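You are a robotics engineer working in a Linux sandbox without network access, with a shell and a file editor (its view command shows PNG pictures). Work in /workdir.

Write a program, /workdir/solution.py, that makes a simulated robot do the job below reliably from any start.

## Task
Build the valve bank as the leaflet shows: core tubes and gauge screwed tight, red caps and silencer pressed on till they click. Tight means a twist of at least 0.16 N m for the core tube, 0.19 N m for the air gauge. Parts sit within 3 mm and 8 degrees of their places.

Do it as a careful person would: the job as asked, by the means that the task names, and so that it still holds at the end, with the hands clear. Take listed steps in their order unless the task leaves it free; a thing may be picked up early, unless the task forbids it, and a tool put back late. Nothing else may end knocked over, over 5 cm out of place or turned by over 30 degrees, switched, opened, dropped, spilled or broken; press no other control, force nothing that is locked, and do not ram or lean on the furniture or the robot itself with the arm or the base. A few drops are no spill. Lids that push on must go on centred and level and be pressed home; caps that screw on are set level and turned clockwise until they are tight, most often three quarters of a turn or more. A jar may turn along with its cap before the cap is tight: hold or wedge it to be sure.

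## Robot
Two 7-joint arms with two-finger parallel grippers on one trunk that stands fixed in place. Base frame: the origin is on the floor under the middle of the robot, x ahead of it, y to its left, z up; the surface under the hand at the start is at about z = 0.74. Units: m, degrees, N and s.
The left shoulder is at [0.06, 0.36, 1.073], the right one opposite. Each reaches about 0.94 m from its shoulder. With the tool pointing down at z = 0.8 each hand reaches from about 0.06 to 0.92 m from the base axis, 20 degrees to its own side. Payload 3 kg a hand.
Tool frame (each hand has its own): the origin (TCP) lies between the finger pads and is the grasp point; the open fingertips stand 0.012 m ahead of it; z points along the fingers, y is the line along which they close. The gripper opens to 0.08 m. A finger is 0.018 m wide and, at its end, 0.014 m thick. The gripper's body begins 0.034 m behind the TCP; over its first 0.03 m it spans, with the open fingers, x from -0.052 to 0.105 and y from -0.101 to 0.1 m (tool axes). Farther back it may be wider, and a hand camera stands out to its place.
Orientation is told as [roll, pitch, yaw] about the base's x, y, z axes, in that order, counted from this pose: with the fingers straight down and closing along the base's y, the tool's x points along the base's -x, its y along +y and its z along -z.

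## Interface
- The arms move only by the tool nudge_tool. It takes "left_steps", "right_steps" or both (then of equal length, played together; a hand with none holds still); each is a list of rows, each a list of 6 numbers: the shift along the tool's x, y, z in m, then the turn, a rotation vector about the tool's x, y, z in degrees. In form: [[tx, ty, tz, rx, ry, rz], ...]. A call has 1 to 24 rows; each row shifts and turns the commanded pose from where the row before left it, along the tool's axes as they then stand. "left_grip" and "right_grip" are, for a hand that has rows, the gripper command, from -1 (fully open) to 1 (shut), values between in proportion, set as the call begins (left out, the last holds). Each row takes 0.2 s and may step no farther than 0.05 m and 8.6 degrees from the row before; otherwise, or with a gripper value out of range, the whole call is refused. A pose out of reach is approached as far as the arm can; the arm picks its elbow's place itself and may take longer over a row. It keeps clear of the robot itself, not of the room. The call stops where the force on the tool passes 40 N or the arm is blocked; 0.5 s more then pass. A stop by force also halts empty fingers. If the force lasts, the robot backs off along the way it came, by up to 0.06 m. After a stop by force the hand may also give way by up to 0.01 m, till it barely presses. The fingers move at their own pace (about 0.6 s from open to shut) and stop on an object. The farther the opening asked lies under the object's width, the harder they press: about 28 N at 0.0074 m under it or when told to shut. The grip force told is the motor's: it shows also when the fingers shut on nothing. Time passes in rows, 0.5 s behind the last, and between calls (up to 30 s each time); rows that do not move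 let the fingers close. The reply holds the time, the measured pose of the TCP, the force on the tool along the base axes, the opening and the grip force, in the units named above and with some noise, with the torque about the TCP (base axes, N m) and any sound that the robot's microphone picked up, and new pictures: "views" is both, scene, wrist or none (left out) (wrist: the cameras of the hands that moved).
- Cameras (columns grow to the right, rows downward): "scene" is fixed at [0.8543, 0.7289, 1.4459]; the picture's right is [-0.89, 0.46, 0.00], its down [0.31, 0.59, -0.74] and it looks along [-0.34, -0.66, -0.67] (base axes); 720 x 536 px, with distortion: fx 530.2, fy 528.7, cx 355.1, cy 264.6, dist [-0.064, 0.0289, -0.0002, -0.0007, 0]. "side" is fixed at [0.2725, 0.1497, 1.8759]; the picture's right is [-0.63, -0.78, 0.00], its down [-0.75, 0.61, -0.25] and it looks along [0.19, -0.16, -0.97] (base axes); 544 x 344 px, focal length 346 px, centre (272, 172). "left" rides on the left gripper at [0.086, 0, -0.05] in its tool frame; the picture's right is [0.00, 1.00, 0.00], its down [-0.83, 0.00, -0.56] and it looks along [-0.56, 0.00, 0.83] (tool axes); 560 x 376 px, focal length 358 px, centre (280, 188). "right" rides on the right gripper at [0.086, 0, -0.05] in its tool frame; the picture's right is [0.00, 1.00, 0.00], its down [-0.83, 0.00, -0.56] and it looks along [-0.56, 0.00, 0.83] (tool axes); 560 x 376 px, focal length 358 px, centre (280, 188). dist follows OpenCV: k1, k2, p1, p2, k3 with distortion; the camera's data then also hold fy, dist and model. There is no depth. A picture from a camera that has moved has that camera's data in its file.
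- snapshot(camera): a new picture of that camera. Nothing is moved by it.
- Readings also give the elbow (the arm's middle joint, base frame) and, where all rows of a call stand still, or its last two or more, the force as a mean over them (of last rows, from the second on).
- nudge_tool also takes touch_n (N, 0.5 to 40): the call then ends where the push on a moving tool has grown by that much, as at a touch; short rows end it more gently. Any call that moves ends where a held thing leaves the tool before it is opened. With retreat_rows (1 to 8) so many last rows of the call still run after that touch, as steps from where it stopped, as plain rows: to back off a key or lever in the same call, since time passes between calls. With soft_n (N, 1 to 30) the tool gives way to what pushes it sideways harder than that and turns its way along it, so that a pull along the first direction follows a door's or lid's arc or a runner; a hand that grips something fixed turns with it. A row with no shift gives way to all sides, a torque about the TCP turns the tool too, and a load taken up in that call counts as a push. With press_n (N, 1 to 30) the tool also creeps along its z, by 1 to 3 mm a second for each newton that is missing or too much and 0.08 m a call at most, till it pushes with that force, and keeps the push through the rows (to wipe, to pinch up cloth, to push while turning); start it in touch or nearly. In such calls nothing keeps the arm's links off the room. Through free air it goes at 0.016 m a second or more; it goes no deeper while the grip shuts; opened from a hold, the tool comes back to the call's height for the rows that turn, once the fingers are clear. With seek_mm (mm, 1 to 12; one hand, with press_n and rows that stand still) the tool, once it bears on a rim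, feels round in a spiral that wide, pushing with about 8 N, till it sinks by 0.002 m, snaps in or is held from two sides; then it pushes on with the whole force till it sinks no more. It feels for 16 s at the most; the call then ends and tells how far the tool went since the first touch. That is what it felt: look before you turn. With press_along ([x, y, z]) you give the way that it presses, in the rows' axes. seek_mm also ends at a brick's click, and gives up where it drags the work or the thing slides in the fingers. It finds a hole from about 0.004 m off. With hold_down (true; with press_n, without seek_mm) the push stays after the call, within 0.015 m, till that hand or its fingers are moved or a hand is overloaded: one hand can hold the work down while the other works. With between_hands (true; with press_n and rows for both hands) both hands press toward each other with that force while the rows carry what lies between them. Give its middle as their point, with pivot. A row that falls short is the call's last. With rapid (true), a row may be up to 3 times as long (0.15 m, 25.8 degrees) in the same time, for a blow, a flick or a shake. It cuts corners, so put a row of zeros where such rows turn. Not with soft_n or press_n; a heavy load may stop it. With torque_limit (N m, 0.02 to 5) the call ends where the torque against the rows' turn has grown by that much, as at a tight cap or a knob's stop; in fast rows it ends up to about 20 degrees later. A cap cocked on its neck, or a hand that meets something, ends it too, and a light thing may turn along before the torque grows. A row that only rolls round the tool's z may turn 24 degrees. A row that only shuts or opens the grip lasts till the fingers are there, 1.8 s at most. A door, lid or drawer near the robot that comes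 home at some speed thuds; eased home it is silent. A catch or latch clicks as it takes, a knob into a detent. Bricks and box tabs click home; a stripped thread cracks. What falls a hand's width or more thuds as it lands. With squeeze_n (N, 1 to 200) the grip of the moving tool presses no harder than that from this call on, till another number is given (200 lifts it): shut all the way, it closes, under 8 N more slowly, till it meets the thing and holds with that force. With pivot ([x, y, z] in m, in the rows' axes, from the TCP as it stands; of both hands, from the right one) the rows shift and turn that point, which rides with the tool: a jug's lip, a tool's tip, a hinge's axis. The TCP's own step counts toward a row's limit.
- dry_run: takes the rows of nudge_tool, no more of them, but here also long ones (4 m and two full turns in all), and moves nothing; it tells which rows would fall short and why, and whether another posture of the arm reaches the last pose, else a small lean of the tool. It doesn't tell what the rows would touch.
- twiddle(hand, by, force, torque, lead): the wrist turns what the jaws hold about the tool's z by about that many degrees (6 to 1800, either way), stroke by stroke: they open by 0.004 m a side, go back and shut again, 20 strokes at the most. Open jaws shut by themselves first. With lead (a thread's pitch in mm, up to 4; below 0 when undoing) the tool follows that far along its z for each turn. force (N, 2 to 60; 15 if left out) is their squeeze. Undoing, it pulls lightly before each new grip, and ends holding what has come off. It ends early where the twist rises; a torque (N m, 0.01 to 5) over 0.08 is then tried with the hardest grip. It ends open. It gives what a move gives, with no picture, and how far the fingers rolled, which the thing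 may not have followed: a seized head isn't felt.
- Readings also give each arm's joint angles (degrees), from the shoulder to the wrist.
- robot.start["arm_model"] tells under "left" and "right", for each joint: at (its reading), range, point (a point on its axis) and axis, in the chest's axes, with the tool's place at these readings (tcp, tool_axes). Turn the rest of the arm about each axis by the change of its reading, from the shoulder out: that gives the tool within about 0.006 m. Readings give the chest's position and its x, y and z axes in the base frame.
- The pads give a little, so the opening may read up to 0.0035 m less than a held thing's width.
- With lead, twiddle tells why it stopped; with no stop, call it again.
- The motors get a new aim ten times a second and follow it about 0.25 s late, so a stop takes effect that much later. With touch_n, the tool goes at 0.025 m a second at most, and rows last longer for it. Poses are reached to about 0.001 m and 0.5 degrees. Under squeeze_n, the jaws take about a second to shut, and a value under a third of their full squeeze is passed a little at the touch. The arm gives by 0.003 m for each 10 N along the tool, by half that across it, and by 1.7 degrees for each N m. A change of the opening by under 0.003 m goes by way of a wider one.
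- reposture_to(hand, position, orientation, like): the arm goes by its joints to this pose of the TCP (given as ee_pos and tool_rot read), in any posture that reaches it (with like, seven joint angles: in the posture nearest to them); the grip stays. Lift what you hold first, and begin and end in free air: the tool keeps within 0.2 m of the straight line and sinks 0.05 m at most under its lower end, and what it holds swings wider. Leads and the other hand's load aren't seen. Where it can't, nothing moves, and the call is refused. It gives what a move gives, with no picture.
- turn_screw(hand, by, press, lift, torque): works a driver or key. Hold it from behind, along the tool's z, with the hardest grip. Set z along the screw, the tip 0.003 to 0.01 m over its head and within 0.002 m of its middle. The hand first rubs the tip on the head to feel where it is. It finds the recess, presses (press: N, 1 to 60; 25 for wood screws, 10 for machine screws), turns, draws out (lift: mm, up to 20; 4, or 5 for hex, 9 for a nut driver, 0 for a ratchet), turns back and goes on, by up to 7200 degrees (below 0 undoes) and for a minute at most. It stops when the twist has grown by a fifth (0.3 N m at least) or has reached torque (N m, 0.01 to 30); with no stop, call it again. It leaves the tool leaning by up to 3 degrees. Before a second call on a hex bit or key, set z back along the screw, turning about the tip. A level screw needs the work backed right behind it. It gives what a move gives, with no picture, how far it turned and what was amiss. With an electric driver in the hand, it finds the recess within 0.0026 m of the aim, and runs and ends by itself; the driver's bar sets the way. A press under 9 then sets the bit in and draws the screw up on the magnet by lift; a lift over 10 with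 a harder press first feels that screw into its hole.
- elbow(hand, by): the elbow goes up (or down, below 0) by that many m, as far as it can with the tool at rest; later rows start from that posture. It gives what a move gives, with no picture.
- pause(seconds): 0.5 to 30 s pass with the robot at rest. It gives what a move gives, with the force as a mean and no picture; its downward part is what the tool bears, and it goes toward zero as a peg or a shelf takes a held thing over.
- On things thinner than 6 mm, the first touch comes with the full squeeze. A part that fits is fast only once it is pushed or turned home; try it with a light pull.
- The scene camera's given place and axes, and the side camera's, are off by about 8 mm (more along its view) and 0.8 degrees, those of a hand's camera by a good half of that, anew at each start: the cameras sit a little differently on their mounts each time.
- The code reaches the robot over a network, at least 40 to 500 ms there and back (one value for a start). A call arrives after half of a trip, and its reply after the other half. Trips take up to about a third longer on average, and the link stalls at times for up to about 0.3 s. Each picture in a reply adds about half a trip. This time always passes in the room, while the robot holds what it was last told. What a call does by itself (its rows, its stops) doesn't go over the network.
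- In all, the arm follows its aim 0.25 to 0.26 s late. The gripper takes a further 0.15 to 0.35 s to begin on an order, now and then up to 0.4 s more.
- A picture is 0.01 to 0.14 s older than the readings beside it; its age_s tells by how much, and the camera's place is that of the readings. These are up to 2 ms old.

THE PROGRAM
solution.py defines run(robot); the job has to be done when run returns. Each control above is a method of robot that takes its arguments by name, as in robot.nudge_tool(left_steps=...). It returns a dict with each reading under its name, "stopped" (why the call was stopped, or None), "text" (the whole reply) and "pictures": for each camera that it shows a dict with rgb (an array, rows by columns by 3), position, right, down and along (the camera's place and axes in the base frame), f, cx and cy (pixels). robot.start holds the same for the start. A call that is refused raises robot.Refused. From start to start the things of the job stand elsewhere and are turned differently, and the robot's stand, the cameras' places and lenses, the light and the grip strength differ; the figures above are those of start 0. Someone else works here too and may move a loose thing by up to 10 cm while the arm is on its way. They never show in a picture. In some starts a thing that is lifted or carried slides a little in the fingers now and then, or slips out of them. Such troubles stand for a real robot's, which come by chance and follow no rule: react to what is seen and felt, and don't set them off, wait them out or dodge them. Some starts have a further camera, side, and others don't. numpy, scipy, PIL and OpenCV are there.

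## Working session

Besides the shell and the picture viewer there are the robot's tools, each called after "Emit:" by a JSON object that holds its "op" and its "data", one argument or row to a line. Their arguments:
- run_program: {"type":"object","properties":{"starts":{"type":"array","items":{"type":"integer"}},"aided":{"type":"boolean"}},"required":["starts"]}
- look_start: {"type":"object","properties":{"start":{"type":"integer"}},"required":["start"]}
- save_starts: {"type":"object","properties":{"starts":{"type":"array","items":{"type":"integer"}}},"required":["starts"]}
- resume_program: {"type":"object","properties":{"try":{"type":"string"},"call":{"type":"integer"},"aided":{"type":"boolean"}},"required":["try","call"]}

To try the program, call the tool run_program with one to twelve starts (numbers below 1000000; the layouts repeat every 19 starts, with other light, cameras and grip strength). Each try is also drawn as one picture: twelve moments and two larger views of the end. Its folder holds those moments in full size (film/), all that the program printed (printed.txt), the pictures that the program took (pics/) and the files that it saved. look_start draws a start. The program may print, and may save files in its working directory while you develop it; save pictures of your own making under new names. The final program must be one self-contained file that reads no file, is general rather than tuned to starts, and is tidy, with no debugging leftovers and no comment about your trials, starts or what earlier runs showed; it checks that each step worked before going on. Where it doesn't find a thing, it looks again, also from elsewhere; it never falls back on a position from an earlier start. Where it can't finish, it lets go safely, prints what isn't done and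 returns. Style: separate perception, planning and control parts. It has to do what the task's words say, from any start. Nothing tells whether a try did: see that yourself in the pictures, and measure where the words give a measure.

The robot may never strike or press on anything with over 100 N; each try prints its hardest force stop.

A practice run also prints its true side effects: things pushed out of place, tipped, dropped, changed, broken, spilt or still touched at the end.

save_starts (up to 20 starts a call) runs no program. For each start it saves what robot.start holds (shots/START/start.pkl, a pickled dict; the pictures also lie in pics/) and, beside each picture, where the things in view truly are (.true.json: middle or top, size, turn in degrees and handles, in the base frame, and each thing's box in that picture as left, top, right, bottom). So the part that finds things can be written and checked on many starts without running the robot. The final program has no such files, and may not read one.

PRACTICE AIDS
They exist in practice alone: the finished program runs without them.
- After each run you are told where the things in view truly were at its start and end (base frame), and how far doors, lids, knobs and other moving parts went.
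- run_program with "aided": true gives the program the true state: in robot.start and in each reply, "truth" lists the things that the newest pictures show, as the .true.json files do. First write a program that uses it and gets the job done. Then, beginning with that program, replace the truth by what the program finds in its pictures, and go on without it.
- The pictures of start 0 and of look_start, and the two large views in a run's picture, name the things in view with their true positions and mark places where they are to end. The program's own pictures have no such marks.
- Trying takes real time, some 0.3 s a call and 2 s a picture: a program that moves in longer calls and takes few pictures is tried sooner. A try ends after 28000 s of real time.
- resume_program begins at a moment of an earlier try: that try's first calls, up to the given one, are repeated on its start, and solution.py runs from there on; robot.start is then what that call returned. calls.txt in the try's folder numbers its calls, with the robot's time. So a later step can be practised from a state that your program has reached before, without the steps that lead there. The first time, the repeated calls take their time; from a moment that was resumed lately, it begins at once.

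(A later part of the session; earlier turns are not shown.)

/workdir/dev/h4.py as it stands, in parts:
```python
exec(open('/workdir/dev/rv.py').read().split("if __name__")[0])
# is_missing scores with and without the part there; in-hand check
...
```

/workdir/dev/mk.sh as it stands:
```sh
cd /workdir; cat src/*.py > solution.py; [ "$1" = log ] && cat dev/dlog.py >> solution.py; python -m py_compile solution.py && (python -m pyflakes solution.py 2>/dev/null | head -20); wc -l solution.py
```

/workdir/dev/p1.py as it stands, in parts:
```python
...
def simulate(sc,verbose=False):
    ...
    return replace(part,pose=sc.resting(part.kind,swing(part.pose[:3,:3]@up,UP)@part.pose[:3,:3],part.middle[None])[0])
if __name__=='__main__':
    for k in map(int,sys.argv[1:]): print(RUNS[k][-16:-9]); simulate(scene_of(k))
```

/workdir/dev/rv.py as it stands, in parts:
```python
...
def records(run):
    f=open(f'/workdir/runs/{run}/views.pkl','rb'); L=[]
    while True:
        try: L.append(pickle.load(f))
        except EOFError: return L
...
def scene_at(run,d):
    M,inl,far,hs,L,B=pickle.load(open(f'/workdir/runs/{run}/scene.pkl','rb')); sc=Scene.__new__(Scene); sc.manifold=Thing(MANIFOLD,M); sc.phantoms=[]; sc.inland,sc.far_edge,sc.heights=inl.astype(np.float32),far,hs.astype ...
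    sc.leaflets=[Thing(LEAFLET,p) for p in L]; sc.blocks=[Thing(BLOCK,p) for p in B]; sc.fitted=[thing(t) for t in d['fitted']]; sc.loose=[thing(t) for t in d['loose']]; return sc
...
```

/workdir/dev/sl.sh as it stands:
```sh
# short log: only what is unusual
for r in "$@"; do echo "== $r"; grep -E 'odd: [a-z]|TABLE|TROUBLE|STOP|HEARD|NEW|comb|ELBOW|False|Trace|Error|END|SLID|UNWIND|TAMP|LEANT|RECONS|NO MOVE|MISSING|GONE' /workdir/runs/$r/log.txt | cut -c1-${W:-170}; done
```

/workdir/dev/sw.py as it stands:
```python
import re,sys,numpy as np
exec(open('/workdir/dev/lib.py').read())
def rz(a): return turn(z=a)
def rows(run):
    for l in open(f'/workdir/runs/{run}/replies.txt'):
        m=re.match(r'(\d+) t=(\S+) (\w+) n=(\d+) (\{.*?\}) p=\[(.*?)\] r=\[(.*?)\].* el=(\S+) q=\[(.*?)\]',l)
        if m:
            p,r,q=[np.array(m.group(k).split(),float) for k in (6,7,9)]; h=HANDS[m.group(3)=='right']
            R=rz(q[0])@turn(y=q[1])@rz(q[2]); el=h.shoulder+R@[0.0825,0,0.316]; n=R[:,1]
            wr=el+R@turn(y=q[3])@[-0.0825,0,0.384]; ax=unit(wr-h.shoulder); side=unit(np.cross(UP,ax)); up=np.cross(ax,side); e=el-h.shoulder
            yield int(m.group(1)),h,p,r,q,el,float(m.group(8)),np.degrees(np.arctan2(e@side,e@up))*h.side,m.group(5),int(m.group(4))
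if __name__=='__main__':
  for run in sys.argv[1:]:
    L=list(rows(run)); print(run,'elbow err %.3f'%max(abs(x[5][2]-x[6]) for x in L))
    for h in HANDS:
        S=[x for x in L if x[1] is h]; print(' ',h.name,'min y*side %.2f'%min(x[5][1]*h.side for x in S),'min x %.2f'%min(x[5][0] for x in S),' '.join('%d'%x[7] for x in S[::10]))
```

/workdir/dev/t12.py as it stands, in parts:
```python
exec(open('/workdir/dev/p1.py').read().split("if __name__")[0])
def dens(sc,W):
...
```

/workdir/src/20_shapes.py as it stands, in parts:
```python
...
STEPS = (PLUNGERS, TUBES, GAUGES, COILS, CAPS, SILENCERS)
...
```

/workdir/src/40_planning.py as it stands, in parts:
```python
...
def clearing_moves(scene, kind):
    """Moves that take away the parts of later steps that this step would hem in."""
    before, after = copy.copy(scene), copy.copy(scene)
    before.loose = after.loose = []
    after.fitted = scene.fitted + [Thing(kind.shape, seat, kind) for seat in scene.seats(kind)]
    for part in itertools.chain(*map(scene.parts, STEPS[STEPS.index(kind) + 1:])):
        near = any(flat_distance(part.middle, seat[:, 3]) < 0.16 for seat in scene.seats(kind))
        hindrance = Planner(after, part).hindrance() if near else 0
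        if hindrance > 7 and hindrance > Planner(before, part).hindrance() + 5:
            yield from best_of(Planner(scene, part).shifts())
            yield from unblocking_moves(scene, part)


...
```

Emit:
{"op": "run_program", "data": {
  "starts": [121,122,123,124,125,126,127],
  "aided": true
}}

```text
start 121: the program ran to its end; ended at 1295 s after 780 calls; force stops 0; side effects: none; picture: runs/014_start121/film.png
truly, at the start (base frame, m): valve plunger middle [0.504, -0.066, 0.759], turned 176.0 degrees; valve coil middle [0.736, 0.429, 0.757], turned 27.0 degrees; valve plunger middle [0.771, 0.092, 0.759], turned -96.0 degrees; valve coil middle [0.782, 0.25, 0.757], turned -38.0 degrees; valve plunger middle [0.773, -0.307, 0.759], turned 39.0 degrees; valve coil middle [0.795, -0.137, 0.757], turned -17.0 degrees; valve plunger middle [0.511, -0.366, 0.759], turned -101.0 degrees; valve coil middle [0.561, -0.557, 0.757], turned 114.0 degrees; core tube middle [0.465, 0.43, 0.767], turned -89.0 degrees; coil cap middle [0.788, -0.058, 0.747], turned 107.0 degrees; core tube middle [0.709, 0.206, 0.767], turned -88.0 degrees; coil cap middle [0.794, 0.045, 0.747], turned -165.0 degrees; core tube middle [0.539, -0.235, 0.767], turned 85.0 degrees; coil cap middle [0.925, -0.353, 0.747], turned -132.0 degrees; core tube middle [0.67, -0.432, 0.767], turned -133.0 degrees; coil cap middle [0.487, -0.468, 0.747], turned -97.0 degrees
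truly, at the end (base frame, m): valve coil middle [0.64, 0.02, 0.805], turned -90.0 degrees; valve coil middle [0.64, -0.039, 0.805], turned -90.0 degrees; valve coil middle [0.64, -0.099, 0.805], turned -90.0 degrees; valve coil middle [0.64, -0.16, 0.805], turned -90.0 degrees; core tube middle [0.618, 0.02, 0.803], turned 21.0 degrees; coil cap middle [0.618, -0.04, 0.83], turned 157.0 degrees; core tube middle [0.618, -0.04, 0.803], turned 26.0 degrees; coil cap middle [0.618, 0.02, 0.83], turned 160.0 degrees; coil cap middle [0.618, -0.1, 0.83], turned 138.0 degrees; core tube middle [0.618, -0.16, 0.803], turned 31.0 degrees; coil cap middle [0.618, -0.16, 0.83], turned -36.0 degrees; air gauge middle [0.618, -0.22, 0.788], turned 177.0 degrees; exhaust silencer middle [0.618, 0.08, 0.786], turned 151.0 degrees; plunger block middle [0.583, -0.39, 0.751], turned -90.0 degrees
Trying again: the right arm was held up: stopped in row 8 (right hand): the held thing left the tool; the commanded pose is now the measured one.
The valve bank is built.

start 122: the program ran to its end; ended at 1107 s after 690 calls; force stops 0; side effects: none; picture: runs/014_start122/film.png
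truly, at the start (base frame, m): valve plunger middle [0.456, 0.057, 0.759], turned 90.0 degrees; valve coil middle [0.708, 0.409, 0.757], turned -112.0 degrees; valve plunger middle [0.688, 0.281, 0.759], turned -146.0 degrees; valve coil middle [0.407, 0.251, 0.757], turned 126.0 degrees; valve plunger middle [0.607, -0.041, 0.767], turned -46.0 degrees; valve coil middle [0.842, -0.364, 0.757], turned -106.0 degrees; valve plunger middle [0.484, 0.11, 0.759], turned 61.0 degrees; valve coil middle [0.385, -0.109, 0.757], turned -88.0 degrees; core tube middle [0.456, 0.378, 0.767], turned 40.0 degrees; coil cap middle [0.647, 0.345, 0.747], turned 103.0 degrees; core tube middle [0.694, 0.094, 0.767], turned 78.0 degrees; coil cap middle [0.625, 0.548, 0.747], turned 81.0 degrees; core tube middle [0.622, -0.298, 0.767], turned 39.0 degrees; coil cap middle [0.443, 0.005, 0.747], turned -165.0 degrees; core tube middle [0.474, -0.268, 0.767], turned 117.0 degrees; coil cap middle [0.72, 0.026, 0.747], turned 23.0 degrees
truly, at the end (base frame, m): valve coil middle [0.59, 0.17, 0.805], turned -90.0 degrees; valve coil middle [0.59, 0.11, 0.805], turned -90.0 degrees; valve coil middle [0.59, -0.01, 0.805], turned -90.0 degrees; valve coil middle [0.59, 0.05, 0.805], turned -90.0 degrees; core tube middle [0.568, 0.17, 0.803], turned -108.0 degrees; coil cap middle [0.568, 0.11, 0.83], turned 63.0 degrees; core tube middle [0.568, 0.11, 0.803], turned -143.0 degrees; coil cap middle [0.568, 0.17, 0.83], turned 20.0 degrees; core tube middle [0.568, -0.01, 0.803], turned -153.0 degrees; coil cap middle [0.568, -0.01, 0.83], turned -165.0 degrees; core tube middle [0.568, 0.05, 0.803], turned -63.0 degrees; coil cap middle [0.568, 0.05, 0.83], turned 127.0 degrees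; air gauge middle [0.568, -0.07, 0.788], turned -168.0 degrees; exhaust silencer middle [0.568, 0.23, 0.786], turned -122.0 degrees; plunger block middle [0.533, 0.4, 0.751], turned -90.0 degrees
The valve bank is built.

start 123: the program ran to its end; ended at 1419 s after 751 calls; force stops 0; side effects: none; picture: runs/014_start123/film.png
truly, at the start (base frame, m): valve plunger middle [0.714, 0.431, 0.759], turned 51.0 degrees; valve coil middle [0.902, 0.514, 0.757], turned 53.0 degrees; valve plunger middle [0.763, 0.041, 0.759], turned -112.0 degrees; valve coil middle [0.695, 0.272, 0.757], turned 166.0 degrees; valve plunger middle [0.801, -0.476, 0.759], turned 42.0 degrees; valve coil middle [0.549, 0.062, 0.757], turned -90.0 degrees; valve plunger middle [0.834, -0.121, 0.759], turned -156.0 degrees; valve coil middle [0.604, -0.528, 0.757], turned -118.0 degrees; core tube middle [0.505, 0.277, 0.767], turned 158.0 degrees; coil cap middle [0.791, 0.207, 0.747], turned 141.0 degrees; core tube middle [0.81, 0.342, 0.767], turned 175.0 degrees; coil cap middle [0.787, 0.128, 0.747], turned 48.0 degrees; core tube middle [0.738, -0.3, 0.767], turned 65.0 degrees; coil cap middle [0.797, -0.417, 0.747], turned 166.0 degrees; core tube middle [0.801, -0.223, 0.767], turned 171.0 degrees; coil cap middle [0.495, -0.12, 0.747], turned 110.0 degrees
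truly, at the end (base frame, m): valve coil middle [0.69, 0.07, 0.805], turned -90.0 degrees; valve coil middle [0.69, 0.01, 0.805], turned -90.0 degrees; valve coil middle [0.69, -0.05, 0.805], turned -91.0 degrees; valve coil middle [0.69, -0.11, 0.805], turned -90.0 degrees; core tube middle [0.668, 0.01, 0.803], turned -74.0 degrees; coil cap middle [0.668, 0.07, 0.83], turned 111.0 degrees; core tube middle [0.668, 0.07, 0.803], turned -65.0 degrees; coil cap middle [0.668, 0.01, 0.83], turned 88.0 degrees; core tube middle [0.668, -0.11, 0.803], turned -141.0 degrees; coil cap middle [0.668, -0.11, 0.83], turned -144.0 degrees; core tube middle [0.668, -0.05, 0.803], turned -44.0 degrees; coil cap middle [0.668, -0.05, 0.83], turned 129.0 degrees; air gauge middle [0.668, -0.17, 0.788], turned 96.0 degrees; exhaust silencer middle [0.668, 0.13, 0.786], turned 145.0 degrees
The valve bank is built.

start 124: the program ran to its end; ended at 1528 s after 770 calls; force stops 0; side effects: none; picture: runs/014_start124/film.png
truly, at the start (base frame, m): valve plunger middle [0.798, 0.086, 0.759], turned -132.0 degrees; valve coil middle [0.792, -0.003, 0.757], turned -155.0 degrees; valve plunger middle [0.615, 0.513, 0.759], turned -25.0 degrees; valve coil middle [0.776, 0.441, 0.757], turned 163.0 degrees; valve plunger middle [0.857, -0.404, 0.759], turned 12.0 degrees; valve coil middle [0.786, -0.106, 0.757], turned 16.0 degrees; valve plunger middle [0.876, -0.233, 0.759], turned -41.0 degrees; valve coil middle [0.584, -0.173, 0.757], turned 171.0 degrees; core tube middle [0.737, 0.568, 0.767], turned -172.0 degrees; coil cap middle [0.734, 0.269, 0.747], turned 124.0 degrees; core tube middle [0.816, 0.254, 0.767], turned -170.0 degrees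; coil cap middle [0.837, 0.155, 0.747], turned 59.0 degrees; core tube middle [0.66, -0.37, 0.767], turned -127.0 degrees; coil cap middle [0.861, -0.276, 0.747], turned -38.0 degrees; core tube middle [0.676, -0.251, 0.767], turned -49.0 degrees; coil cap middle [0.623, -0.316, 0.747], turned 66.0 degrees
truly, at the end (base frame, m): valve coil middle [0.69, 0.06, 0.805], turned -90.0 degrees; valve coil middle [0.69, 0.12, 0.805], turned -90.0 degrees; valve coil middle [0.69, 0.0, 0.805], turned -90.0 degrees; valve coil middle [0.69, -0.06, 0.805], turned -90.0 degrees; core tube middle [0.668, 0.12, 0.803], turned -72.0 degrees; coil cap middle [0.668, 0.12, 0.83], turned 83.0 degrees; coil cap middle [0.668, 0.06, 0.83], turned -1.0 degrees; core tube middle [0.668, -0.06, 0.803], turned 23.0 degrees; coil cap middle [0.668, 0.0, 0.83], turned 31.0 degrees; core tube middle [0.668, 0.0, 0.803], turned 112.0 degrees; coil cap middle [0.668, -0.06, 0.83], turned 106.0 degrees; air gauge middle [0.668, -0.12, 0.788], turned 41.0 degrees; exhaust silencer middle [0.668, 0.18, 0.786], turned 105.0 degrees
The valve bank is built.

start 125: the program ran to its end; ended at 1233 s after 646 calls; force stops 0; side effects: none; picture: runs/014_start125/film.png
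truly, at the start (base frame, m): valve plunger middle [0.524, 0.357, 0.759], turned 61.0 degrees; valve coil middle [0.704, 0.377, 0.757], turned 32.0 degrees; valve plunger middle [0.625, 0.428, 0.759], turned -115.0 degrees; valve coil middle [0.739, 0.084, 0.757], turned -25.0 degrees; valve plunger middle [0.53, -0.392, 0.759], turned 129.0 degrees; valve coil middle [0.479, 0.079, 0.757], turned 30.0 degrees; valve plunger middle [0.721, 0.015, 0.759], turned 29.0 degrees; valve coil middle [0.733, -0.341, 0.757], turned -107.0 degrees; core tube middle [0.835, 0.371, 0.767], turned -90.0 degrees; coil cap middle [0.573, 0.501, 0.747], turned -48.0 degrees; core tube middle [0.735, 0.216, 0.767], turned 166.0 degrees; coil cap middle [0.845, 0.305, 0.747], turned 48.0 degrees; core tube middle [0.771, -0.044, 0.767], turned 148.0 degrees; coil cap middle [0.782, -0.403, 0.747], turned 53.0 degrees; core tube middle [0.717, -0.491, 0.767], turned 148.0 degrees; coil cap middle [0.772, -0.122, 0.747], turned -94.0 degrees
truly, at the end (base frame, m): valve plunger middle [0.618, 0.06, 0.787], turned 27.0 degrees; valve coil middle [0.64, 0.12, 0.805], turned -90.0 degrees; valve plunger middle [0.618, 0.12, 0.787], turned 170.0 degrees; valve coil middle [0.739, 0.084, 0.757], turned -25.0 degrees; valve plunger middle [0.618, -0.06, 0.787], turned 167.0 degrees; valve coil middle [0.64, 0.0, 0.805], turned -90.0 degrees; valve coil middle [0.64, -0.06, 0.805], turned -90.0 degrees; core tube middle [0.618, 0.12, 0.803], turned 20.0 degrees; coil cap middle [0.573, 0.501, 0.747], turned -48.0 degrees; core tube middle [0.618, 0.06, 0.803], turned -65.0 degrees; coil cap middle [0.845, 0.305, 0.747], turned 48.0 degrees; core tube middle [0.618, 0.0, 0.803],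 turned -22.0 degrees; coil cap middle [0.782, -0.403, 0.747], turned 53.0 degrees; core tube middle [0.618, -0.06, 0.803], turned -22.0 degrees; coil cap middle [0.772, -0.122, 0.747], turned -94.0 degrees; air gauge middle [0.618, -0.12, 0.788], turned -116.0 degrees
Trying again: the fingers have no room at the coil.
Giving up: no further coil could be fitted.
Not fitted: 1 x coil, 4 x cap, 1 x silencer.

start 126: the program ran to its end; ended at 1348 s after 702 calls; force stops 0; side effects: none; picture: runs/014_start126/film.png
truly, at the start (base frame, m): valve plunger middle [0.629, 0.419, 0.759], turned -61.0 degrees; valve coil middle [0.437, 0.239, 0.757], turned 27.0 degrees; valve plunger middle [0.655, 0.173, 0.759], turned -52.0 degrees; valve coil middle [0.717, 0.009, 0.757], turned -72.0 degrees; valve plunger middle [0.697, -0.116, 0.759], turned 134.0 degrees; valve coil middle [0.618, -0.271, 0.757], turned 72.0 degrees; valve plunger middle [0.63, -0.518, 0.759], turned 126.0 degrees; valve coil middle [0.392, -0.245, 0.757], turned -64.0 degrees; core tube middle [0.691, 0.452, 0.767], turned 29.0 degrees; coil cap middle [0.881, 0.322, 0.747], turned 21.0 degrees; core tube middle [0.671, 0.285, 0.767], turned 157.0 degrees; coil cap middle [0.575, 0.427, 0.747], turned -118.0 degrees; core tube middle [0.66, -0.342, 0.767], turned 78.0 degrees; coil cap middle [0.591, -0.382, 0.747], turned 134.0 degrees; core tube middle [0.624, -0.455, 0.767], turned 91.0 degrees; coil cap middle [0.764, -0.265, 0.747], turned 82.0 degrees
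truly, at the end (base frame, m): valve plunger middle [0.568, 0.071, 0.787], turned -96.0 degrees; valve coil middle [0.59, 0.07, 0.805], turned -90.0 degrees; valve coil middle [0.59, 0.011, 0.805], turned -90.0 degrees; valve plunger middle [0.568, -0.05, 0.787], turned 137.0 degrees; valve coil middle [0.59, -0.11, 0.805], turned -90.0 degrees; valve plunger middle [0.568, -0.11, 0.787], turned 171.0 degrees; valve coil middle [0.59, -0.05, 0.805], turned -90.0 degrees; core tube middle [0.568, 0.07, 0.803], turned 141.0 degrees; coil cap middle [0.568, 0.01, 0.83], turned -50.0 degrees; core tube middle [0.568, 0.01, 0.803], turned -99.0 degrees; coil cap middle [0.568, 0.07, 0.83], turned -169.0 degrees; core tube middle [0.568, -0.05, 0.803], turned -112.0 degrees; coil cap middle [0.568, -0.11, 0.83], turned -156.0 degrees; core tube middle [0.568, -0.11, 0.803], turned -104.0 degrees; coil cap middle [0.568, -0.05, 0.83], turned 132.0 degrees; air gauge middle [0.568, -0.17, 0.788], turned -91.0 degrees
The valve bank is built.

start 127: the program ran to its end; ended at 1430 s after 765 calls; force stops 0; side effects: none; picture: runs/014_start127/film.png
truly, at the start (base frame, m): valve plunger middle [0.525, 0.498, 0.759], turned 67.0 degrees; valve coil middle [0.593, 0.593, 0.757], turned 45.0 degrees; valve plunger middle [0.718, 0.403, 0.746], turned -177.0 degrees; valve coil middle [0.676, 0.347, 0.757], turned 46.0 degrees; valve plunger middle [0.764, 0.041, 0.759], turned -115.0 degrees; valve coil middle [0.683, -0.139, 0.757], turned -35.0 degrees; valve plunger middle [0.665, -0.274, 0.759], turned 28.0 degrees; valve coil middle [0.658, -0.352, 0.757], turned 179.0 degrees; core tube middle [0.786, 0.187, 0.767], turned -123.0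 degrees; coil cap middle [0.718, 0.453, 0.747], turned -76.0 degrees; core tube middle [0.745, 0.601, 0.767], turned 73.0 degrees; coil cap middle [0.78, 0.516, 0.747], turned -16.0 degrees; core tube middle [0.401, -0.304, 0.767], turned 132.0 degrees; coil cap middle [0.831, -0.346, 0.747], turned -8.0 degrees; core tube middle [0.711, -0.265, 0.767], turned 55.0 degrees; coil cap middle [0.494, -0.154, 0.747], turned -168.0 degrees
truly, at the end (base frame, m): valve coil middle [0.64, 0.17, 0.805], turned -90.0 degrees; valve plunger middle [0.618, 0.11, 0.787], turned -56.0 degrees; valve coil middle [0.64, 0.11, 0.805], turned -90.0 degrees; valve coil middle [0.64, 0.05, 0.805], turned -90.0 degrees; valve coil middle [0.64, -0.01, 0.805], turned -90.0 degrees; coil cap middle [0.618, 0.11, 0.83], turned -124.0 degrees; core tube middle [0.618, 0.17, 0.803], turned 172.0 degrees; coil cap middle [0.618, 0.17, 0.83], turned -76.0 degrees; core tube middle [0.618, -0.01, 0.803], turned -58.0 degrees; coil cap middle [0.618, -0.01, 0.83], turned 32.0 degrees; core tube middle [0.618, 0.05, 0.803], turned -135.0 degrees; coil cap middle [0.618, 0.05, 0.83], turned -148.0 degrees; air gauge middle [0.618, -0.07, 0.788], turned -18.0 degrees; exhaust silencer middle [0.618, 0.23, 0.786], turned -86.0 degrees; plunger block middle [0.583, 0.4, 0.751], turned -90.0 degrees
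The valve bank is built.
```

```bash
cd /workdir; W=160 sh dev/sl.sh 014_start12{1,2,3,4,6,7}; grep -A40 'MOVE air' runs/014_start125/log.txt | grep -vE 'hand v| in foot|check|push' | cut -c1-160; python dev/sw.py 014_start12{1,3,4,6} | cut -c1-150
```

```text
== 014_start121
 503 #317   STOP stopped in row 8 (right hand): the held thing left the tool; the commanded pose is now the measured one
 505 #317   TROUBLE in carry the right arm was held up: stopped in row 8 (right hand): the held thing left the tool; the commanded pose is now the measured one
 511 #323   NEW core tube(0.4889 -0.2027 0.7519) t100 s0.83 TRUE d=(-0.9 0.7 0.1) tilt 101 yaw 52.0
 619 #391 MOVE core tube(0.4889 -0.2027 0.7519) t100 s0.83 left [0.485 -0.200 0.757 y-32 p-25] o0.033 -> [0.427 -0.004 0.773 y-120 p66] TABLE c6.2 
1186 #719 MOVE cap(0.9241 -0.3533 0.7470) t0 s0.92 right [0.921 -0.353 0.757 y180 p35] o0.040 -> [0.430 0.003 0.757 y90 p35] TABLE c8.7 
1294 #780 END cpu 70 MB 330 clicks 5
== 014_start122
1106 #690 END cpu 71 MB 330 clicks 5
== 014_start123
 280 #156 MOVE plunger(0.8335 -0.1207 0.7588) t0 s0.72 right [0.832 -0.121 0.776 y30 p-15] o0.028 -> [0.430 -0.002 0.776 y90 p-15] TABLE c3.6 
1121 #597 MOVE coil(0.9021 0.5138 0.7562) t0 s0.80 left [0.900 0.510 0.767 y-127 p45] o0.080 -> [0.430 -0.004 0.767 y-90 p45] TABLE c15.0 
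1419 #751 END cpu 64 MB 349 clicks 5
== 014_start124
 155 #97 survey: plunger 4 core tube 4 air gauge 1 coil 4 cap 4 silencer 1 blocks 2 leaflets 1 odd: air gauge(0.4532 -0.1101 0.7595) t90 s0.82 cpu 32
 301 #158 MOVE plunger(0.8759 -0.2326 0.7588) t0 s0.72 right [0.874 -0.233 0.776 y20 p-15] o0.028 -> [0.429 -0.001 0.776 y60 p-15] TABLE c4.7 
 373 #195 MOVE coil(0.7917 -0.0029 0.7562) t0 s0.88 left [0.782 0.017 0.776 y-65 p0] o0.039 -> [0.430 0.022 0.776 y-90 p0] TABLE c9.5 
1114 #567   UNWIND right 
1345 #679 MOVE cap(0.8363 0.1551 0.7470) t0 s1.01 left [0.835 0.156 0.756 y-30 p-15] o0.040 -> [0.430 0.002 0.756 y-90 p-15] TABLE c3.8 
1418 #716 MOVE cap(0.8612 -0.2759 0.7470) t0 s0.99 right [0.860 -0.276 0.756 y20 p-15] o0.040 -> [0.430 -0.002 0.756 y90 p-15] TABLE c4.0 
1528 #770 END cpu 76 MB 333 clicks 5
== 014_start126
1229 #642 MOVE cap(0.8813 0.3218 0.7470) t0 s0.97 left [0.880 0.322 0.756 y-20 p-15] o0.040 -> [0.430 0.002 0.756 y-90 p-15] TABLE c4.6 
1348 #702 END cpu 61 MB 330 clicks 5
== 014_start127
 149 #96 survey: plunger 4 core tube 4 air gauge 1 coil 4 cap 4 silencer 1 blocks 2 leaflets 1 odd: plunger(0.7191 0.4031 0.7458) t90 s0.64 cpu 42
 288 #159 MOVE plunger(0.7191 0.4031 0.7458) t90 s0.64 left [0.720 0.392 0.753 y-84 p0] o0.028 -> [0.430 -0.011 0.753 y-90 p0] TABLE c-5.7 
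 331 #178 MOVE plunger(0.4309 -0.0007 0.7458) t89 s0.90 right [0.431 -0.014 0.756 y90 p-22] o0.028 -> [0.425 0.008 0.773 y120 p65] TABLE c5.1 
1430 #765 END cpu 86 MB 325 clicks 5
 823 #447 MOVE air gauge(0.6657 -0.2666 0.7592) t0 s1.12 right [0.666 -0.267 0.774 y50 p0] o0.057 -> [0.618 -0.120 0.803 y-150 p0] seat c-6.0 
 829 #449   aim v48 corr (0.4 -0.4) s0.97 
 934 #506   run_down 1425 
 952 #517   tighten True z 0.8025  
 959 #522 MOVE coil(0.7035 0.3770 0.7562) t0 s0.90 left [0.715 0.358 0.765 y-58 p0] o0.046 -> [0.618 0.120 0.813 y180 p0] seat c-4.7 
 965 #524   aim v50 corr (0.0 0.0) s0.92 TRUE d=(0.5 -0.0 0.8) tilt 0 yaw 32.0
1004 #543 MOVE coil(0.7321 -0.3405 0.7562) t0 s0.89 right [0.711 -0.334 0.765 y-17 p0] o0.046 -> [0.618 -0.060 0.813 y0 p0] seat c-2.4 
1010 #545   aim v53 corr (0.2 -0.2) s1.01 TRUE d=(0.7 -0.3 0.8) tilt 0 yaw -107.0
1042 #563 MOVE coil(0.4788 0.0790 0.7562) t0 s0.85 right [0.490 0.060 0.765 y120 p0] o0.046 -> [0.618 0.000 0.813 y0 p0] seat c-1.1 
1050 #566   aim v56 corr (0.3 -0.3) s1.01 TRUE d=(-0.0 0.4 0.8) tilt 0 yaw 30.0
1097 #587 MOVE coil(0.7390 0.0839 0.7562) t0 s0.86 left [0.744 0.082 0.768 y-25 p15] o0.080 -> [0.430 -0.005 0.768 y-90 p15] TABLE c15.1 
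1106 #590   aim v59 corr (0.0 0.0) coil(0.7386 0.0839 0.7562) t0 s0.91 TRUE d=(0.4 0.1 0.8) tilt 0 yaw -25.0
1106 #590   TROUBLE in aim the fingers have no room at the coil
1109 #592   ABORTED gap 0.0795 
1109 #592 NO MOVE 
1124 #598   UNWIND left 
1126 #600   UNWIND right 
1148 #611   update v62 lacks [] 
1148 #611   RECONSIDERED coil 
1148 #611 NO MOVE 
1161 #615   UNWIND left 
1164 #617   UNWIND right 
1184 #627   update v65 lacks [] 
1184 #627   RECONSIDERED coil 
1184 #627 NO MOVE 
1197 #631   UNWIND left 
1200 #633   UNWIND right 
1222 #644   update v68 lacks [] 
1222 #644   RECONSIDERED coil 
014_start121 elbow err 0.005
  left min y*side 0.20 min x -0.15 -12 0 -18 5 -3 -3 0 -23 10 9 9 -4 1 7 6 5 -27 -8 -11 6 -6 -12 1 -16 -10 -13 -9 0 -5
  right min y*side 0.11 min x -0.13 12 2 9 20 0 0 1 -2 1 -4 11 -14 12 12 2 0 12 13 14 -14 14 5 -7 14 11 12 -14 -13 12 1 -4 9 10 14 3 0 8 7 11 4 -16 -5
014_start123 elbow err 0.005
  left min y*side 0.31 min x -0.14 -14 0 -12 4 4 -2 -2 4 10 9 9 10 -3 -2 0 0 -34 -34 -12 -17 -2 5 8 -5 -7 8 1 -2 -4 0 0 -2
  right min y*side 0.14 min x -0.13 13 2 15 -1 3 6 13 8 10 23 -19 12 -19 14 1 -2 6 -26 8 8 -3 26 16 -22 -22 9 -22 -2 -2 -13 -5 7 6 -3 4 2 7 7
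014_start124 elbow err 0.004
  left min y*side 0.29 min x -0.14 -10 -1 -14 2 4 -1 -4 -3 -4 -2 -3 5 -20 11 -20 -1 -2 7 7 7 6 -11 1 10 -4 2 -1 -6 -6 -2 -4 -5 2 -4
  right min y*side 0.09 min x -0.15 15 1 13 29 7 7 5 10 11 -20 14 -19 1 -4 5 -29 5 -29 -6 30 -28 -24 -19 -23 -57 -24 -42 -42 0 11 0 -6 -2 3 -1 12 7
014_start126 elbow err 0.006
  left min y*side 0.30 min x -0.11 -11 -1 -11 -5 -2 -6 -8 -8 2 -26 3 -27 -8 -11 1 1 1 1 -1 -10 -12 -12 2 -3 0 13 -13 -8
  right min y*side 0.12 min x -0.15 17 2 7 3 -7 0 1 -2 13 -13 14 12 3 -4 9 10 10 7 3 0 7 6 7 7 -17 -2 -12 4 -11 0 -12 -1 5 1 7 6 9
```

```bash
cd /workdir && python - <<'E'
p='/workdir/src/40_planning.py'; s=open(p).read()
s=s.replace('''"""Moves that take away the parts of later steps that this step would hem in."""''','''"""Moves that take away the loose parts that this step would hem in."""''')
s=s.replace("STEPS[STEPS.index(kind) + 1:]","STEPS[STEPS.index(kind):]")
open(p,'w').write(s)
E
cat > dev/p4.py <<'E'
exec(open('/workdir/dev/rv.py').read().split("if __name__")[0])
src=open('/workdir/dev/p1.py').read(); exec(src[src.index('def ypr'):src.index('if __name__')])
import time
for run in sys.argv[1:]:
    d=next(d for d in records(run) if d['loose'] and len(d['loose'])>=18); print(run); simulate(scene_at(run,d))
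E
(timeout 550 python dev/p4.py 014_start125 014_start124 014_start123 014_start121 012_start115 012_start116 > /tmp/a.txt 2>&1 &  timeout 550 python dev/p4.py 014_start122 014_start126 014_start127 012_start117 012_start118 012_start119 012_start120  > /tmp/b.txt 2>&1; wait); cat /tmp/a.txt /tmp/b.txt | sed 's/(3, np.*//' | cut -c1-130; sh dev/mk.sh log
```

```text
014_start125
   coil 0 left 0.730 0.064 0.771 y65 p0 0.039 -> 0.390 0.022 0.771 y-90 p0 0.046 False c1.0 t4.1 
  moves 19 time 16
014_start124
   plunger 0 right 0.856 -0.403 0.776 y40 p0 0.028 -> 0.668 -0.060 0.804 y75 p0 0.028 True c9.6 t0.2 
   plunger 0 right 0.874 -0.233 0.776 y20 p-15 0.028 -> 0.429 -0.001 0.776 y60 p-15 0.028 False c4.7 t1.5 
   coil 0 left 0.782 0.017 0.776 y-65 p0 0.039 -> 0.430 0.022 0.776 y-90 p0 0.046 False c9.5 t1.3 
   air gauge 2 right 0.437 -0.108 0.765 y-8 p-25 0.057 -> 0.670 -0.125 0.805 y-75 p65 0.057 True c8.0 t3.4 
   cap 0 left 0.835 0.156 0.756 y-30 p-15 0.04 -> 0.430 0.002 0.756 y-90 p-15 0.04 False c3.8 t0.9 
   cap 0 right 0.860 -0.276 0.756 y20 p-15 0.04 -> 0.430 -0.002 0.756 y90 p-15 0.04 False c4.0 t1.2 
  moves 22 time 18
014_start123
   plunger 0 right 0.832 -0.121 0.776 y30 p-15 0.028 -> 0.430 -0.002 0.776 y90 p-15 0.028 False c3.6 t1.4 
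   coil 0 left 0.900 0.510 0.767 y-127 p45 0.08 -> 0.430 -0.004 0.767 y-90 p45 0.08 False c15.0 t0.4 
  moves 20 time 13
014_start121
   air gauge 0 right 0.909 -0.393 0.774 y0 p-22 0.057 -> 0.617 -0.221 0.803 y60 p-22 0.057 True c5.7 t0.7 
   coil 0 right 0.789 -0.158 0.771 y73 p0 0.046 -> 0.618 -0.099 0.819 y0 p0 0.039 True c6.2 t0.1 
   cap 0 right 0.788 -0.058 0.753 y40 p0 0.04 -> 0.618 -0.039 0.836 y90 p0 0.04 True c5.8 t0.2 
   cap 0 left 0.794 0.045 0.757 y-40 p0 0.04 -> 0.618 0.021 0.840 y-75 p0 0.04 True c13.0 t0.1 
   cap 0 right 0.921 -0.353 0.757 y180 p35 0.04 -> 0.430 0.003 0.757 y90 p35 0.04 False c8.7 t0.9 
  moves 19 time 10
012_start115
   coil 0 right 0.455 -0.101 0.769 y-14 p0 0.08 -> 0.591 -0.090 0.817 y90 p0 0.08 True c2.0 t0.2 
   coil 0 right 0.680 -0.141 0.769 y-3 p15 0.08 -> 0.430 0.002 0.769 y90 p15 0.08 False c3.4 t1.4 
  moves 19 time 14
012_start116
   coil 0 right 0.700 -0.034 0.771 y103 p0 0.046 -> 0.430 -0.018 0.771 y90 p0 0.046 False c-1.1 t1.7 
  moves 19 time 20
014_start122
   cap 0 left 0.716 0.026 0.757 y180 p0 0.04 -> 0.569 0.046 0.840 y-75 p0 0.04 True c7.9 t0.9 
  moves 18 time 33
014_start126
   coil 0 left 0.725 0.012 0.769 y-162 p0 0.035 -> 0.598 0.010 0.817 y-180 p0 0.035 True c9.8 t0.2 
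   cap 0 left 0.880 0.322 0.756 y-20 p-15 0.04 -> 0.430 0.002 0.756 y-90 p-15 0.04 False c4.6 t1.3 
  moves 19 time 12
014_start127
   plunger 1 left 0.720 0.392 0.753 y-84 p0 0.028 -> 0.430 -0.011 0.754 y-90 p0 0.028 False c-5.7 t3.1 
   plunger 1 right 0.430 -0.013 0.756 y90 p-22 0.028 -> 0.425 0.008 0.773 y120 p65 0.028 False c5.1 t2.5 
  moves 20 time 14
012_start117
  moves 18 time 13
012_start118
   coil 0 left 0.700 0.138 0.771 y-119 p0 0.046 -> 0.370 -0.002 0.771 y-90 p0 0.046 False c-1.1 t2.5 
   coil 0 right 0.465 -0.024 0.769 y-42 p0 0.08 -> 0.591 -0.010 0.817 y90 p0 0.08 True c5.1 t0.3 
  moves 19 time 17
012_start119
  moves 18 time 21
012_start120
   cap 0 left 0.853 0.228 0.756 y-50 p-15 0.04 -> 0.430 0.002 0.756 y-90 p-15 0.04 False c4.3 t1.3 
  moves 19 time 19
2024 solution.py
```

Emit:
{"op": "run_program", "data": {
  "starts": [125,128,129,130,131,132,133],
  "aided": true
}}

```text
start 125: the program ran to its end; ended at 1369 s after 733 calls; force stops 0; side effects: none; picture: runs/015_start125/film.png
truly, at the start (base frame, m): valve plunger middle [0.524, 0.357, 0.759], turned 61.0 degrees; valve coil middle [0.704, 0.377, 0.757], turned 32.0 degrees; valve plunger middle [0.625, 0.428, 0.759], turned -115.0 degrees; valve coil middle [0.739, 0.084, 0.757], turned -25.0 degrees; valve plunger middle [0.53, -0.392, 0.759], turned 129.0 degrees; valve coil middle [0.479, 0.079, 0.757], turned 30.0 degrees; valve plunger middle [0.721, 0.015, 0.759], turned 29.0 degrees; valve coil middle [0.733, -0.341, 0.757], turned -107.0 degrees; core tube middle [0.835, 0.371, 0.767], turned -90.0 degrees; coil cap middle [0.573, 0.501, 0.747], turned -48.0 degrees; core tube middle [0.735, 0.216, 0.767], turned 166.0 degrees; coil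 cap middle [0.845, 0.305, 0.747], turned 48.0 degrees; core tube middle [0.771, -0.044, 0.767], turned 148.0 degrees; coil cap middle [0.782, -0.403, 0.747], turned 53.0 degrees; core tube middle [0.717, -0.491, 0.767], turned 148.0 degrees; coil cap middle [0.772, -0.122, 0.747], turned -94.0 degrees
truly, at the end (base frame, m): valve plunger middle [0.618, 0.06, 0.787], turned 28.0 degrees; valve coil middle [0.64, 0.12, 0.805], turned -90.0 degrees; valve plunger middle [0.618, 0.12, 0.787], turned 170.0 degrees; valve coil middle [0.64, 0.0, 0.805], turned -90.0 degrees; valve plunger middle [0.618, -0.06, 0.787], turned 164.0 degrees; valve coil middle [0.64, 0.06, 0.805], turned -90.0 degrees; valve coil middle [0.64, -0.06, 0.805], turned -90.0 degrees; core tube middle [0.618, 0.12, 0.803], turned 19.0 degrees; coil cap middle [0.618, 0.12, 0.83], turned -108.0 degrees; core tube middle [0.618, 0.06, 0.803], turned -65.0 degrees; coil cap middle [0.618, 0.06, 0.83], turned 9.0 degrees; core tube middle [0.618, 0.0, 0.803], turned -22.0 degrees; coil cap middle [0.618, -0.06, 0.83], turned 103.0 degrees; core tube middle [0.618, -0.06, 0.803], turned -21.0 degrees; coil cap middle [0.618, 0.0, 0.83], turned -14.0 degrees; air gauge middle [0.618, -0.12, 0.788], turned -117.0 degrees
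Trying again: the coil is not where it was thought to be.
The valve bank is built.

start 128: the program ran to its end; ended at 1479 s after 715 calls; force stops 0; side effects: none; picture: runs/015_start128/film.png
truly, at the start (base frame, m): valve plunger middle [0.761, 0.417, 0.759], turned 149.0 degrees; valve coil middle [0.631, 0.465, 0.757], turned -179.0 degrees; valve plunger middle [0.505, 0.054, 0.759], turned 59.0 degrees; valve coil middle [0.387, 0.098, 0.757], turned -20.0 degrees; valve plunger middle [0.456, 0.046, 0.759], turned -39.0 degrees; valve coil middle [0.617, -0.265, 0.757], turned -83.0 degrees; valve plunger middle [0.655, -0.367, 0.759], turned 172.0 degrees; valve coil middle [0.424, -0.075, 0.757], turned -6.0 degrees; core tube middle [0.716, 0.165, 0.767], turned 33.0 degrees; coil cap middle [0.493, 0.501, 0.747], turned -2.0 degrees; core tube middle [0.563, 0.416, 0.767], turned 95.0 degrees; coil cap middle [0.778, 0.365, 0.747], turned 20.0 degrees; core tube middle [0.688, -0.185, 0.767], turned -130.0 degrees; coil cap middle [0.606, -0.384, 0.747], turned 142.0 degrees; core tube middle [0.764, -0.42, 0.767], turned -85.0 degrees; coil cap middle [0.572, -0.578, 0.747], turned -152.0 degrees
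truly, at the end (base frame, m): valve coil middle [0.59, 0.07, 0.805], turned -90.0 degrees; valve coil middle [0.59, 0.01, 0.805], turned -90.0 degrees; valve coil middle [0.59, -0.11, 0.805], turned -90.0 degrees; valve coil middle [0.59, -0.05, 0.805], turned -90.0 degrees; core tube middle [0.568, 0.01, 0.803], turned 148.0 degrees; coil cap middle [0.568, 0.07, 0.83], turned -61.0 degrees; core tube middle [0.568, 0.07, 0.803], turned -147.0 degrees; coil cap middle [0.568, 0.01, 0.83], turned -30.0 degrees; core tube middle [0.568, -0.05, 0.803], turned 28.0 degrees; coil cap middle [0.568, -0.05, 0.83], turned -167.0 degrees; coil cap middle [0.568, -0.11, 0.83], turned -81.0 degrees; air gauge middle [0.568, -0.17, 0.788], turned -26.0 degrees; exhaust silencer middle [0.568, 0.13, 0.786], turned 45.0 degrees; plunger block middle [0.533, -0.34, 0.751], turned -90.0 degrees; plunger block middle [0.533, 0.3, 0.751], turned -90.0 degrees
Trying again: the right arm was held up: stopped in row 13 (right hand): the held thing left the tool; the commanded pose is now the measured one.
The valve bank is built.

start 129: the program ran to its end; ended at 2329 s after 1311 calls; force stops 0; side effects: none; picture: runs/015_start129/film.png
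truly, at the start (base frame, m): valve plunger middle [0.705, 0.153, 0.759], turned 132.0 degrees; valve coil middle [0.43, 0.255, 0.757], turned 147.0 degrees; valve plunger middle [0.504, -0.023, 0.759], turned 162.0 degrees; valve coil middle [0.362, -0.006, 0.757], turned -3.0 degrees; valve plunger middle [0.763, -0.397, 0.759], turned 137.0 degrees; valve coil middle [0.698, -0.232, 0.757], turned -158.0 degrees; valve plunger middle [0.536, -0.173, 0.767], turned 67.0 degrees; valve coil middle [0.657, -0.532, 0.757], turned -140.0 degrees; core tube middle [0.778, 0.293, 0.767], turned 173.0 degrees; coil cap middle [0.601, 0.392, 0.747], turned -59.0 degrees; core tube middle [0.6, 0.261, 0.767], turned 167.0 degrees; coil cap middle [0.705, 0.209, 0.747], turned 154.0 degrees; core tube middle [0.38, -0.315, 0.767], turned -51.0 degrees; coil cap middle [0.761, -0.313, 0.747], turned -163.0 degrees; core tube middle [0.704, -0.36, 0.767], turned 46.0 degrees; coil cap middle [0.682, -0.43, 0.747], turned 55.0 degrees
truly, at the end (base frame, m): valve plunger middle [0.568, -0.04, 0.787], turned 113.0 degrees; valve coil middle [0.43, 0.255, 0.757], turned 147.0 degrees; valve plunger middle [0.516, -0.025, 0.751], turned 109.0 degrees; valve coil middle [0.362, -0.006, 0.757], turned -3.0 degrees; valve plunger middle [0.568, -0.159, 0.787], turned 163.0 degrees; valve coil middle [0.698, -0.232, 0.757], turned -158.0 degrees; valve plunger middle [0.568, -0.1, 0.787], turned 71.0 degrees; valve coil middle [0.657, -0.532, 0.757], turned -140.0 degrees; core tube middle [0.778, 0.293, 0.767], turned 173.0 degrees; coil cap middle [0.601, 0.392, 0.747], turned -59.0 degrees; core tube middle [0.6, 0.261, 0.767], turned 167.0 degrees; coil cap middle [0.705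, 0.209, 0.747], turned 154.0 degrees; core tube middle [0.38, -0.315, 0.767], turned -51.0 degrees; coil cap middle [0.761, -0.313, 0.747], turned -163.0 degrees; core tube middle [0.704, -0.36, 0.767], turned 46.0 degrees; coil cap middle [0.682, -0.43, 0.747], turned 55.0 degrees
Trying again: the left arm was held up: stopped in row 12 (left hand): the held thing left the tool; the commanded pose is now the measured one.
Trying again: the plunger is not where it was thought to be.
Giving up: no further plunger could be fitted.
Not fitted: 1 x plunger, 4 x core tube, 1 x air gauge, 4 x coil, 4 x cap, 1 x silencer.

start 130: the program ran to its end; ended at 1473 s after 761 calls; force stops 0; side effects: none; picture: runs/015_start130/film.png
truly, at the start (base frame, m): valve plunger middle [0.514, 0.142, 0.759], turned 88.0 degrees; valve coil middle [0.416, 0.389, 0.757], turned -164.0 degrees; valve plunger middle [0.701, 0.144, 0.759], turned -80.0 degrees; valve coil middle [0.614, 0.461, 0.757], turned -37.0 degrees; valve plunger middle [0.573, -0.357, 0.759], turned -61.0 degrees; valve coil middle [0.632, -0.439, 0.757], turned -106.0 degrees; valve plunger middle [0.731, -0.087, 0.759], turned -140.0 degrees; valve coil middle [0.377, -0.07, 0.757], turned 31.0 degrees; core tube middle [0.72, 0.308, 0.767], turned -39.0 degrees; coil cap middle [0.717, 0.395, 0.747], turned -129.0 degrees; core tube middle [0.802, 0.458, 0.767], turned 65.0 degrees; coil cap middle [0.756, 0.081, 0.747], turned -175.0 degrees; core tube middle [0.679, -0.226, 0.767], turned 0.0 degrees; coil cap middle [0.708, -0.035, 0.747], turned 146.0 degrees; core tube middle [0.688, 0.049, 0.767], turned 66.0 degrees; coil cap middle [0.638, -0.146, 0.747], turned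 101.0 degrees
truly, at the end (base frame, m): valve plunger middle [0.568, 0.11, 0.787], turned 13.0 degrees; valve coil middle [0.59, 0.11, 0.805], turned -89.0 degrees; valve plunger middle [0.568, 0.17, 0.787], turned -79.0 degrees; valve coil middle [0.59, 0.17, 0.805], turned -90.0 degrees; valve plunger middle [0.568, -0.01, 0.787], turned -34.0 degrees; valve coil middle [0.59, -0.01, 0.805], turned -90.0 degrees; valve coil middle [0.59, 0.05, 0.805], turned -90.0 degrees; core tube middle [0.568, 0.11, 0.803], turned 83.0 degrees; coil cap middle [0.568, 0.17, 0.83], turned -179.0 degrees; core tube middle [0.568, 0.17, 0.803], turned 174.0 degrees; coil cap middle [0.568, 0.11, 0.83], turned 124.0 degrees; core tube middle [0.568, -0.01, 0.803], turned 160.0 degrees; coil cap middle [0.568, 0.05, 0.83], turned -149.0 degrees; core tube middle [0.568, 0.05, 0.803], turned 76.0 degrees; coil cap middle [0.568, -0.01, 0.83], turned 91.0 degrees; air gauge middle [0.568, -0.07, 0.788], turned 73.0 degrees
Trying again: the left arm was held up: stopped in row 8 (left hand): the held thing left the tool; the commanded pose is now the measured one.
The valve bank is built.

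start 131: the program ran to its end; ended at 1408 s after 755 calls; force stops 0; side effects: none; picture: runs/015_start131/film.png
truly, at the start (base frame, m): valve plunger middle [0.834, 0.36, 0.759], turned 93.0 degrees; valve coil middle [0.777, 0.223, 0.757], turned 74.0 degrees; valve plunger middle [0.814, 0.403, 0.759], turned -133.0 degrees; valve coil middle [0.79, -0.03, 0.757], turned 98.0 degrees; valve plunger middle [0.566, -0.286, 0.759], turned -144.0 degrees; valve coil middle [0.547, -0.42, 0.757], turned 71.0 degrees; valve plunger middle [0.599, -0.027, 0.759], turned -13.0 degrees; valve coil middle [0.762, -0.305, 0.757], turned -143.0 degrees; core tube middle [0.894, 0.397, 0.767], turned 61.0 degrees; coil cap middle [0.496, 0.066, 0.747], turned -42.0 degrees; core tube middle [0.697, 0.456, 0.767], turned 180.0 degrees; coil cap middle [0.694, 0.338, 0.747], turned 49.0 degrees; core tube middle [0.893, -0.344, 0.767], turned 32.0 degrees; coil cap middle [0.703, -0.566, 0.747], turned 157.0 degrees; core tube middle [0.705, -0.494, 0.767], turned 1.0 degrees; coil cap middle [0.845, -0.152, 0.747], turned 171.0 degrees
truly, at the end (base frame, m): valve coil middle [0.69, 0.07, 0.805], turned -90.0 degrees; valve coil middle [0.69, 0.01, 0.805], turned -90.0 degrees; valve coil middle [0.69, -0.11, 0.805], turned -90.0 degrees; valve coil middle [0.69, -0.05, 0.805], turned -90.0 degrees; core tube middle [0.668, 0.01, 0.803], turned 119.0 degrees; coil cap middle [0.668, 0.01, 0.83], turned -56.0 degrees; core tube middle [0.668, 0.07, 0.803], turned -70.0 degrees; coil cap middle [0.668, 0.07, 0.83], turned -12.0 degrees; core tube middle [0.668, -0.05, 0.803], turned 71.0 degrees; coil cap middle [0.668, -0.11, 0.83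], turned -150.0 degrees; core tube middle [0.668, -0.11, 0.803], turned 173.0 degrees; coil cap middle [0.668, -0.05, 0.83], turned -120.0 degrees; air gauge middle [0.668, -0.17, 0.788], turned 57.0 degrees; exhaust silencer middle [0.668, 0.13, 0.786], turned 6.0 degrees
Trying again: the core tube is not where it was thought to be.
The valve bank is built.

start 132: the program ran to its end; ended at 1273 s after 721 calls; force stops 0; side effects: none; picture: runs/015_start132/film.png
truly, at the start (base frame, m): valve plunger middle [0.652, 0.025, 0.759], turned 39.0 degrees; valve coil middle [0.703, -0.08, 0.757], turned 173.0 degrees; valve plunger middle [0.429, 0.317, 0.759], turned 85.0 degrees; valve coil middle [0.693, 0.4, 0.757], turned 177.0 degrees; valve plunger middle [0.472, -0.388, 0.759], turned -132.0 degrees; valve coil middle [0.692, -0.273, 0.757], turned -8.0 degrees; valve plunger middle [0.812, -0.485, 0.759], turned -72.0 degrees; valve coil middle [0.78, -0.337, 0.757], turned 168.0 degrees; core tube middle [0.398, 0.02, 0.767], turned -38.0 degrees; coil cap middle [0.761, 0.233, 0.747], turned -112.0 degrees; core tube middle [0.598, 0.212, 0.767], turned 82.0 degrees; coil cap middle [0.446, 0.301, 0.747], turned -144.0 degrees; core tube middle [0.549, -0.576, 0.767], turned 10.0 degrees; coil cap middle [0.837, -0.491, 0.747], turned 49.0 degrees; core tube middle [0.894, -0.396, 0.767], turned 107.0 degrees; coil cap middle [0.663, -0.408, 0.747], turned 81.0 degrees
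truly, at the end (base frame, m): valve plunger middle [0.645, 0.004, 0.752], turned -56.0 degrees; valve coil middle [0.43, -0.08, 0.757], turned 180.0 degrees; valve plunger middle [0.568, -0.03, 0.787], turned 60.0 degrees; valve coil middle [0.693, 0.4, 0.757], turned 177.0 degrees; valve plunger middle [0.568, -0.149, 0.787], turned -112.0 degrees; valve coil middle [0.692, -0.273, 0.757], turned -8.0 degrees; valve plunger middle [0.568, -0.209, 0.787], turned -52.0 degrees; valve coil middle [0.78, -0.337, 0.757], turned 168.0 degrees; core tube middle [0.398, 0.02, 0.767], turned -38.0 degrees; coil cap middle [0.761, 0.233, 0.747], turned -112.0 degrees; core tube middle [0.598, 0.212, 0.767], turned 82.0 degrees; coil cap middle [0.446, 0.301, 0.747], turned -144.0 degrees; core tube middle [0.549, -0.576, 0.767], turned 10.0 degrees; coil cap middle [0.837, -0.491, 0.747], turned 49.0 degrees; core tube middle [0.894, -0.396, 0.767], turned 107.0 degrees; coil cap middle [0.663, -0.408, 0.747], turned 81.0 degrees
Trying again: the left arm was held up: stopped in row 7 (left hand): the held thing left the tool; the commanded pose is now the measured one.
Giving up: no further plunger could be fitted.
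Not fitted: 1 x plunger, 4 x core tube, 1 x air gauge, 4 x coil, 4 x cap, 1 x silencer.

start 133: the program ran to its end; ended at 1486 s after 745 calls; force stops 0; side effects: none; picture: runs/015_start133/film.png
truly, at the start (base frame, m): valve plunger middle [0.451, 0.153, 0.759], turned -157.0 degrees; valve coil middle [0.439, 0.07, 0.757], turned -146.0 degrees; valve plunger middle [0.545, 0.445, 0.759], turned 30.0 degrees; valve coil middle [0.672, 0.038, 0.757], turned 108.0 degrees; valve plunger middle [0.477, -0.382, 0.759], turned -116.0 degrees; valve coil middle [0.676, -0.043, 0.757], turned 34.0 degrees; valve plunger middle [0.457, -0.181, 0.759], turned -121.0 degrees; valve coil middle [0.442, -0.061, 0.757], turned -77.0 degrees; core tube middle [0.403, 0.15, 0.767], turned -141.0 degrees; coil cap middle [0.697, 0.133, 0.747], turned -126.0 degrees; core tube middle [0.672, 0.436, 0.767], turned -53.0 degrees; coil cap middle [0.634, 0.385, 0.747], turned 8.0 degrees; core tube middle [0.711, -0.169, 0.767], turned 17.0 degrees; coil cap middle [0.387, -0.351, 0.747], turned 133.0 degrees; core tube middle [0.801, -0.415, 0.767], turned -140.0 degrees; coil cap middle [0.577, -0.496, 0.747], turned 113.0 degrees
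truly, at the end (base frame, m): valve coil middle [0.59, 0.07, 0.805], turned -90.0 degrees; valve coil middle [0.59, 0.01, 0.805], turned -90.0 degrees; valve coil middle [0.59, -0.05, 0.805], turned -90.0 degrees; valve coil middle [0.59, -0.11, 0.805], turned -90.0 degrees; core tube middle [0.568, 0.01, 0.803], turned -27.0 degrees; coil cap middle [0.568, 0.01, 0.83], turned -106.0 degrees; core tube middle [0.568, 0.07, 0.803], turned 58.0 degrees; coil cap middle [0.568, 0.07, 0.83], turned -42.0 degrees; core tube middle [0.568, -0.05, 0.803], turned -176.0 degrees; coil cap middle [0.568, -0.05, 0.83], turned 171.0 degrees; core tube middle [0.568, -0.11, 0.803], turned -25.0 degrees; coil cap middle [0.568, -0.11, 0.83], turned 170.0 degrees; air gauge middle [0.568, -0.17, 0.788], turned 37.0 degrees; exhaust silencer middle [0.568, 0.13, 0.786], turned -133.0 degrees; plunger block middle [0.533, -0.34, 0.751], turned -90.0 degrees; plunger block middle [0.533, 0.3, 0.751], turned -90.0 degrees
The valve bank is built.
```

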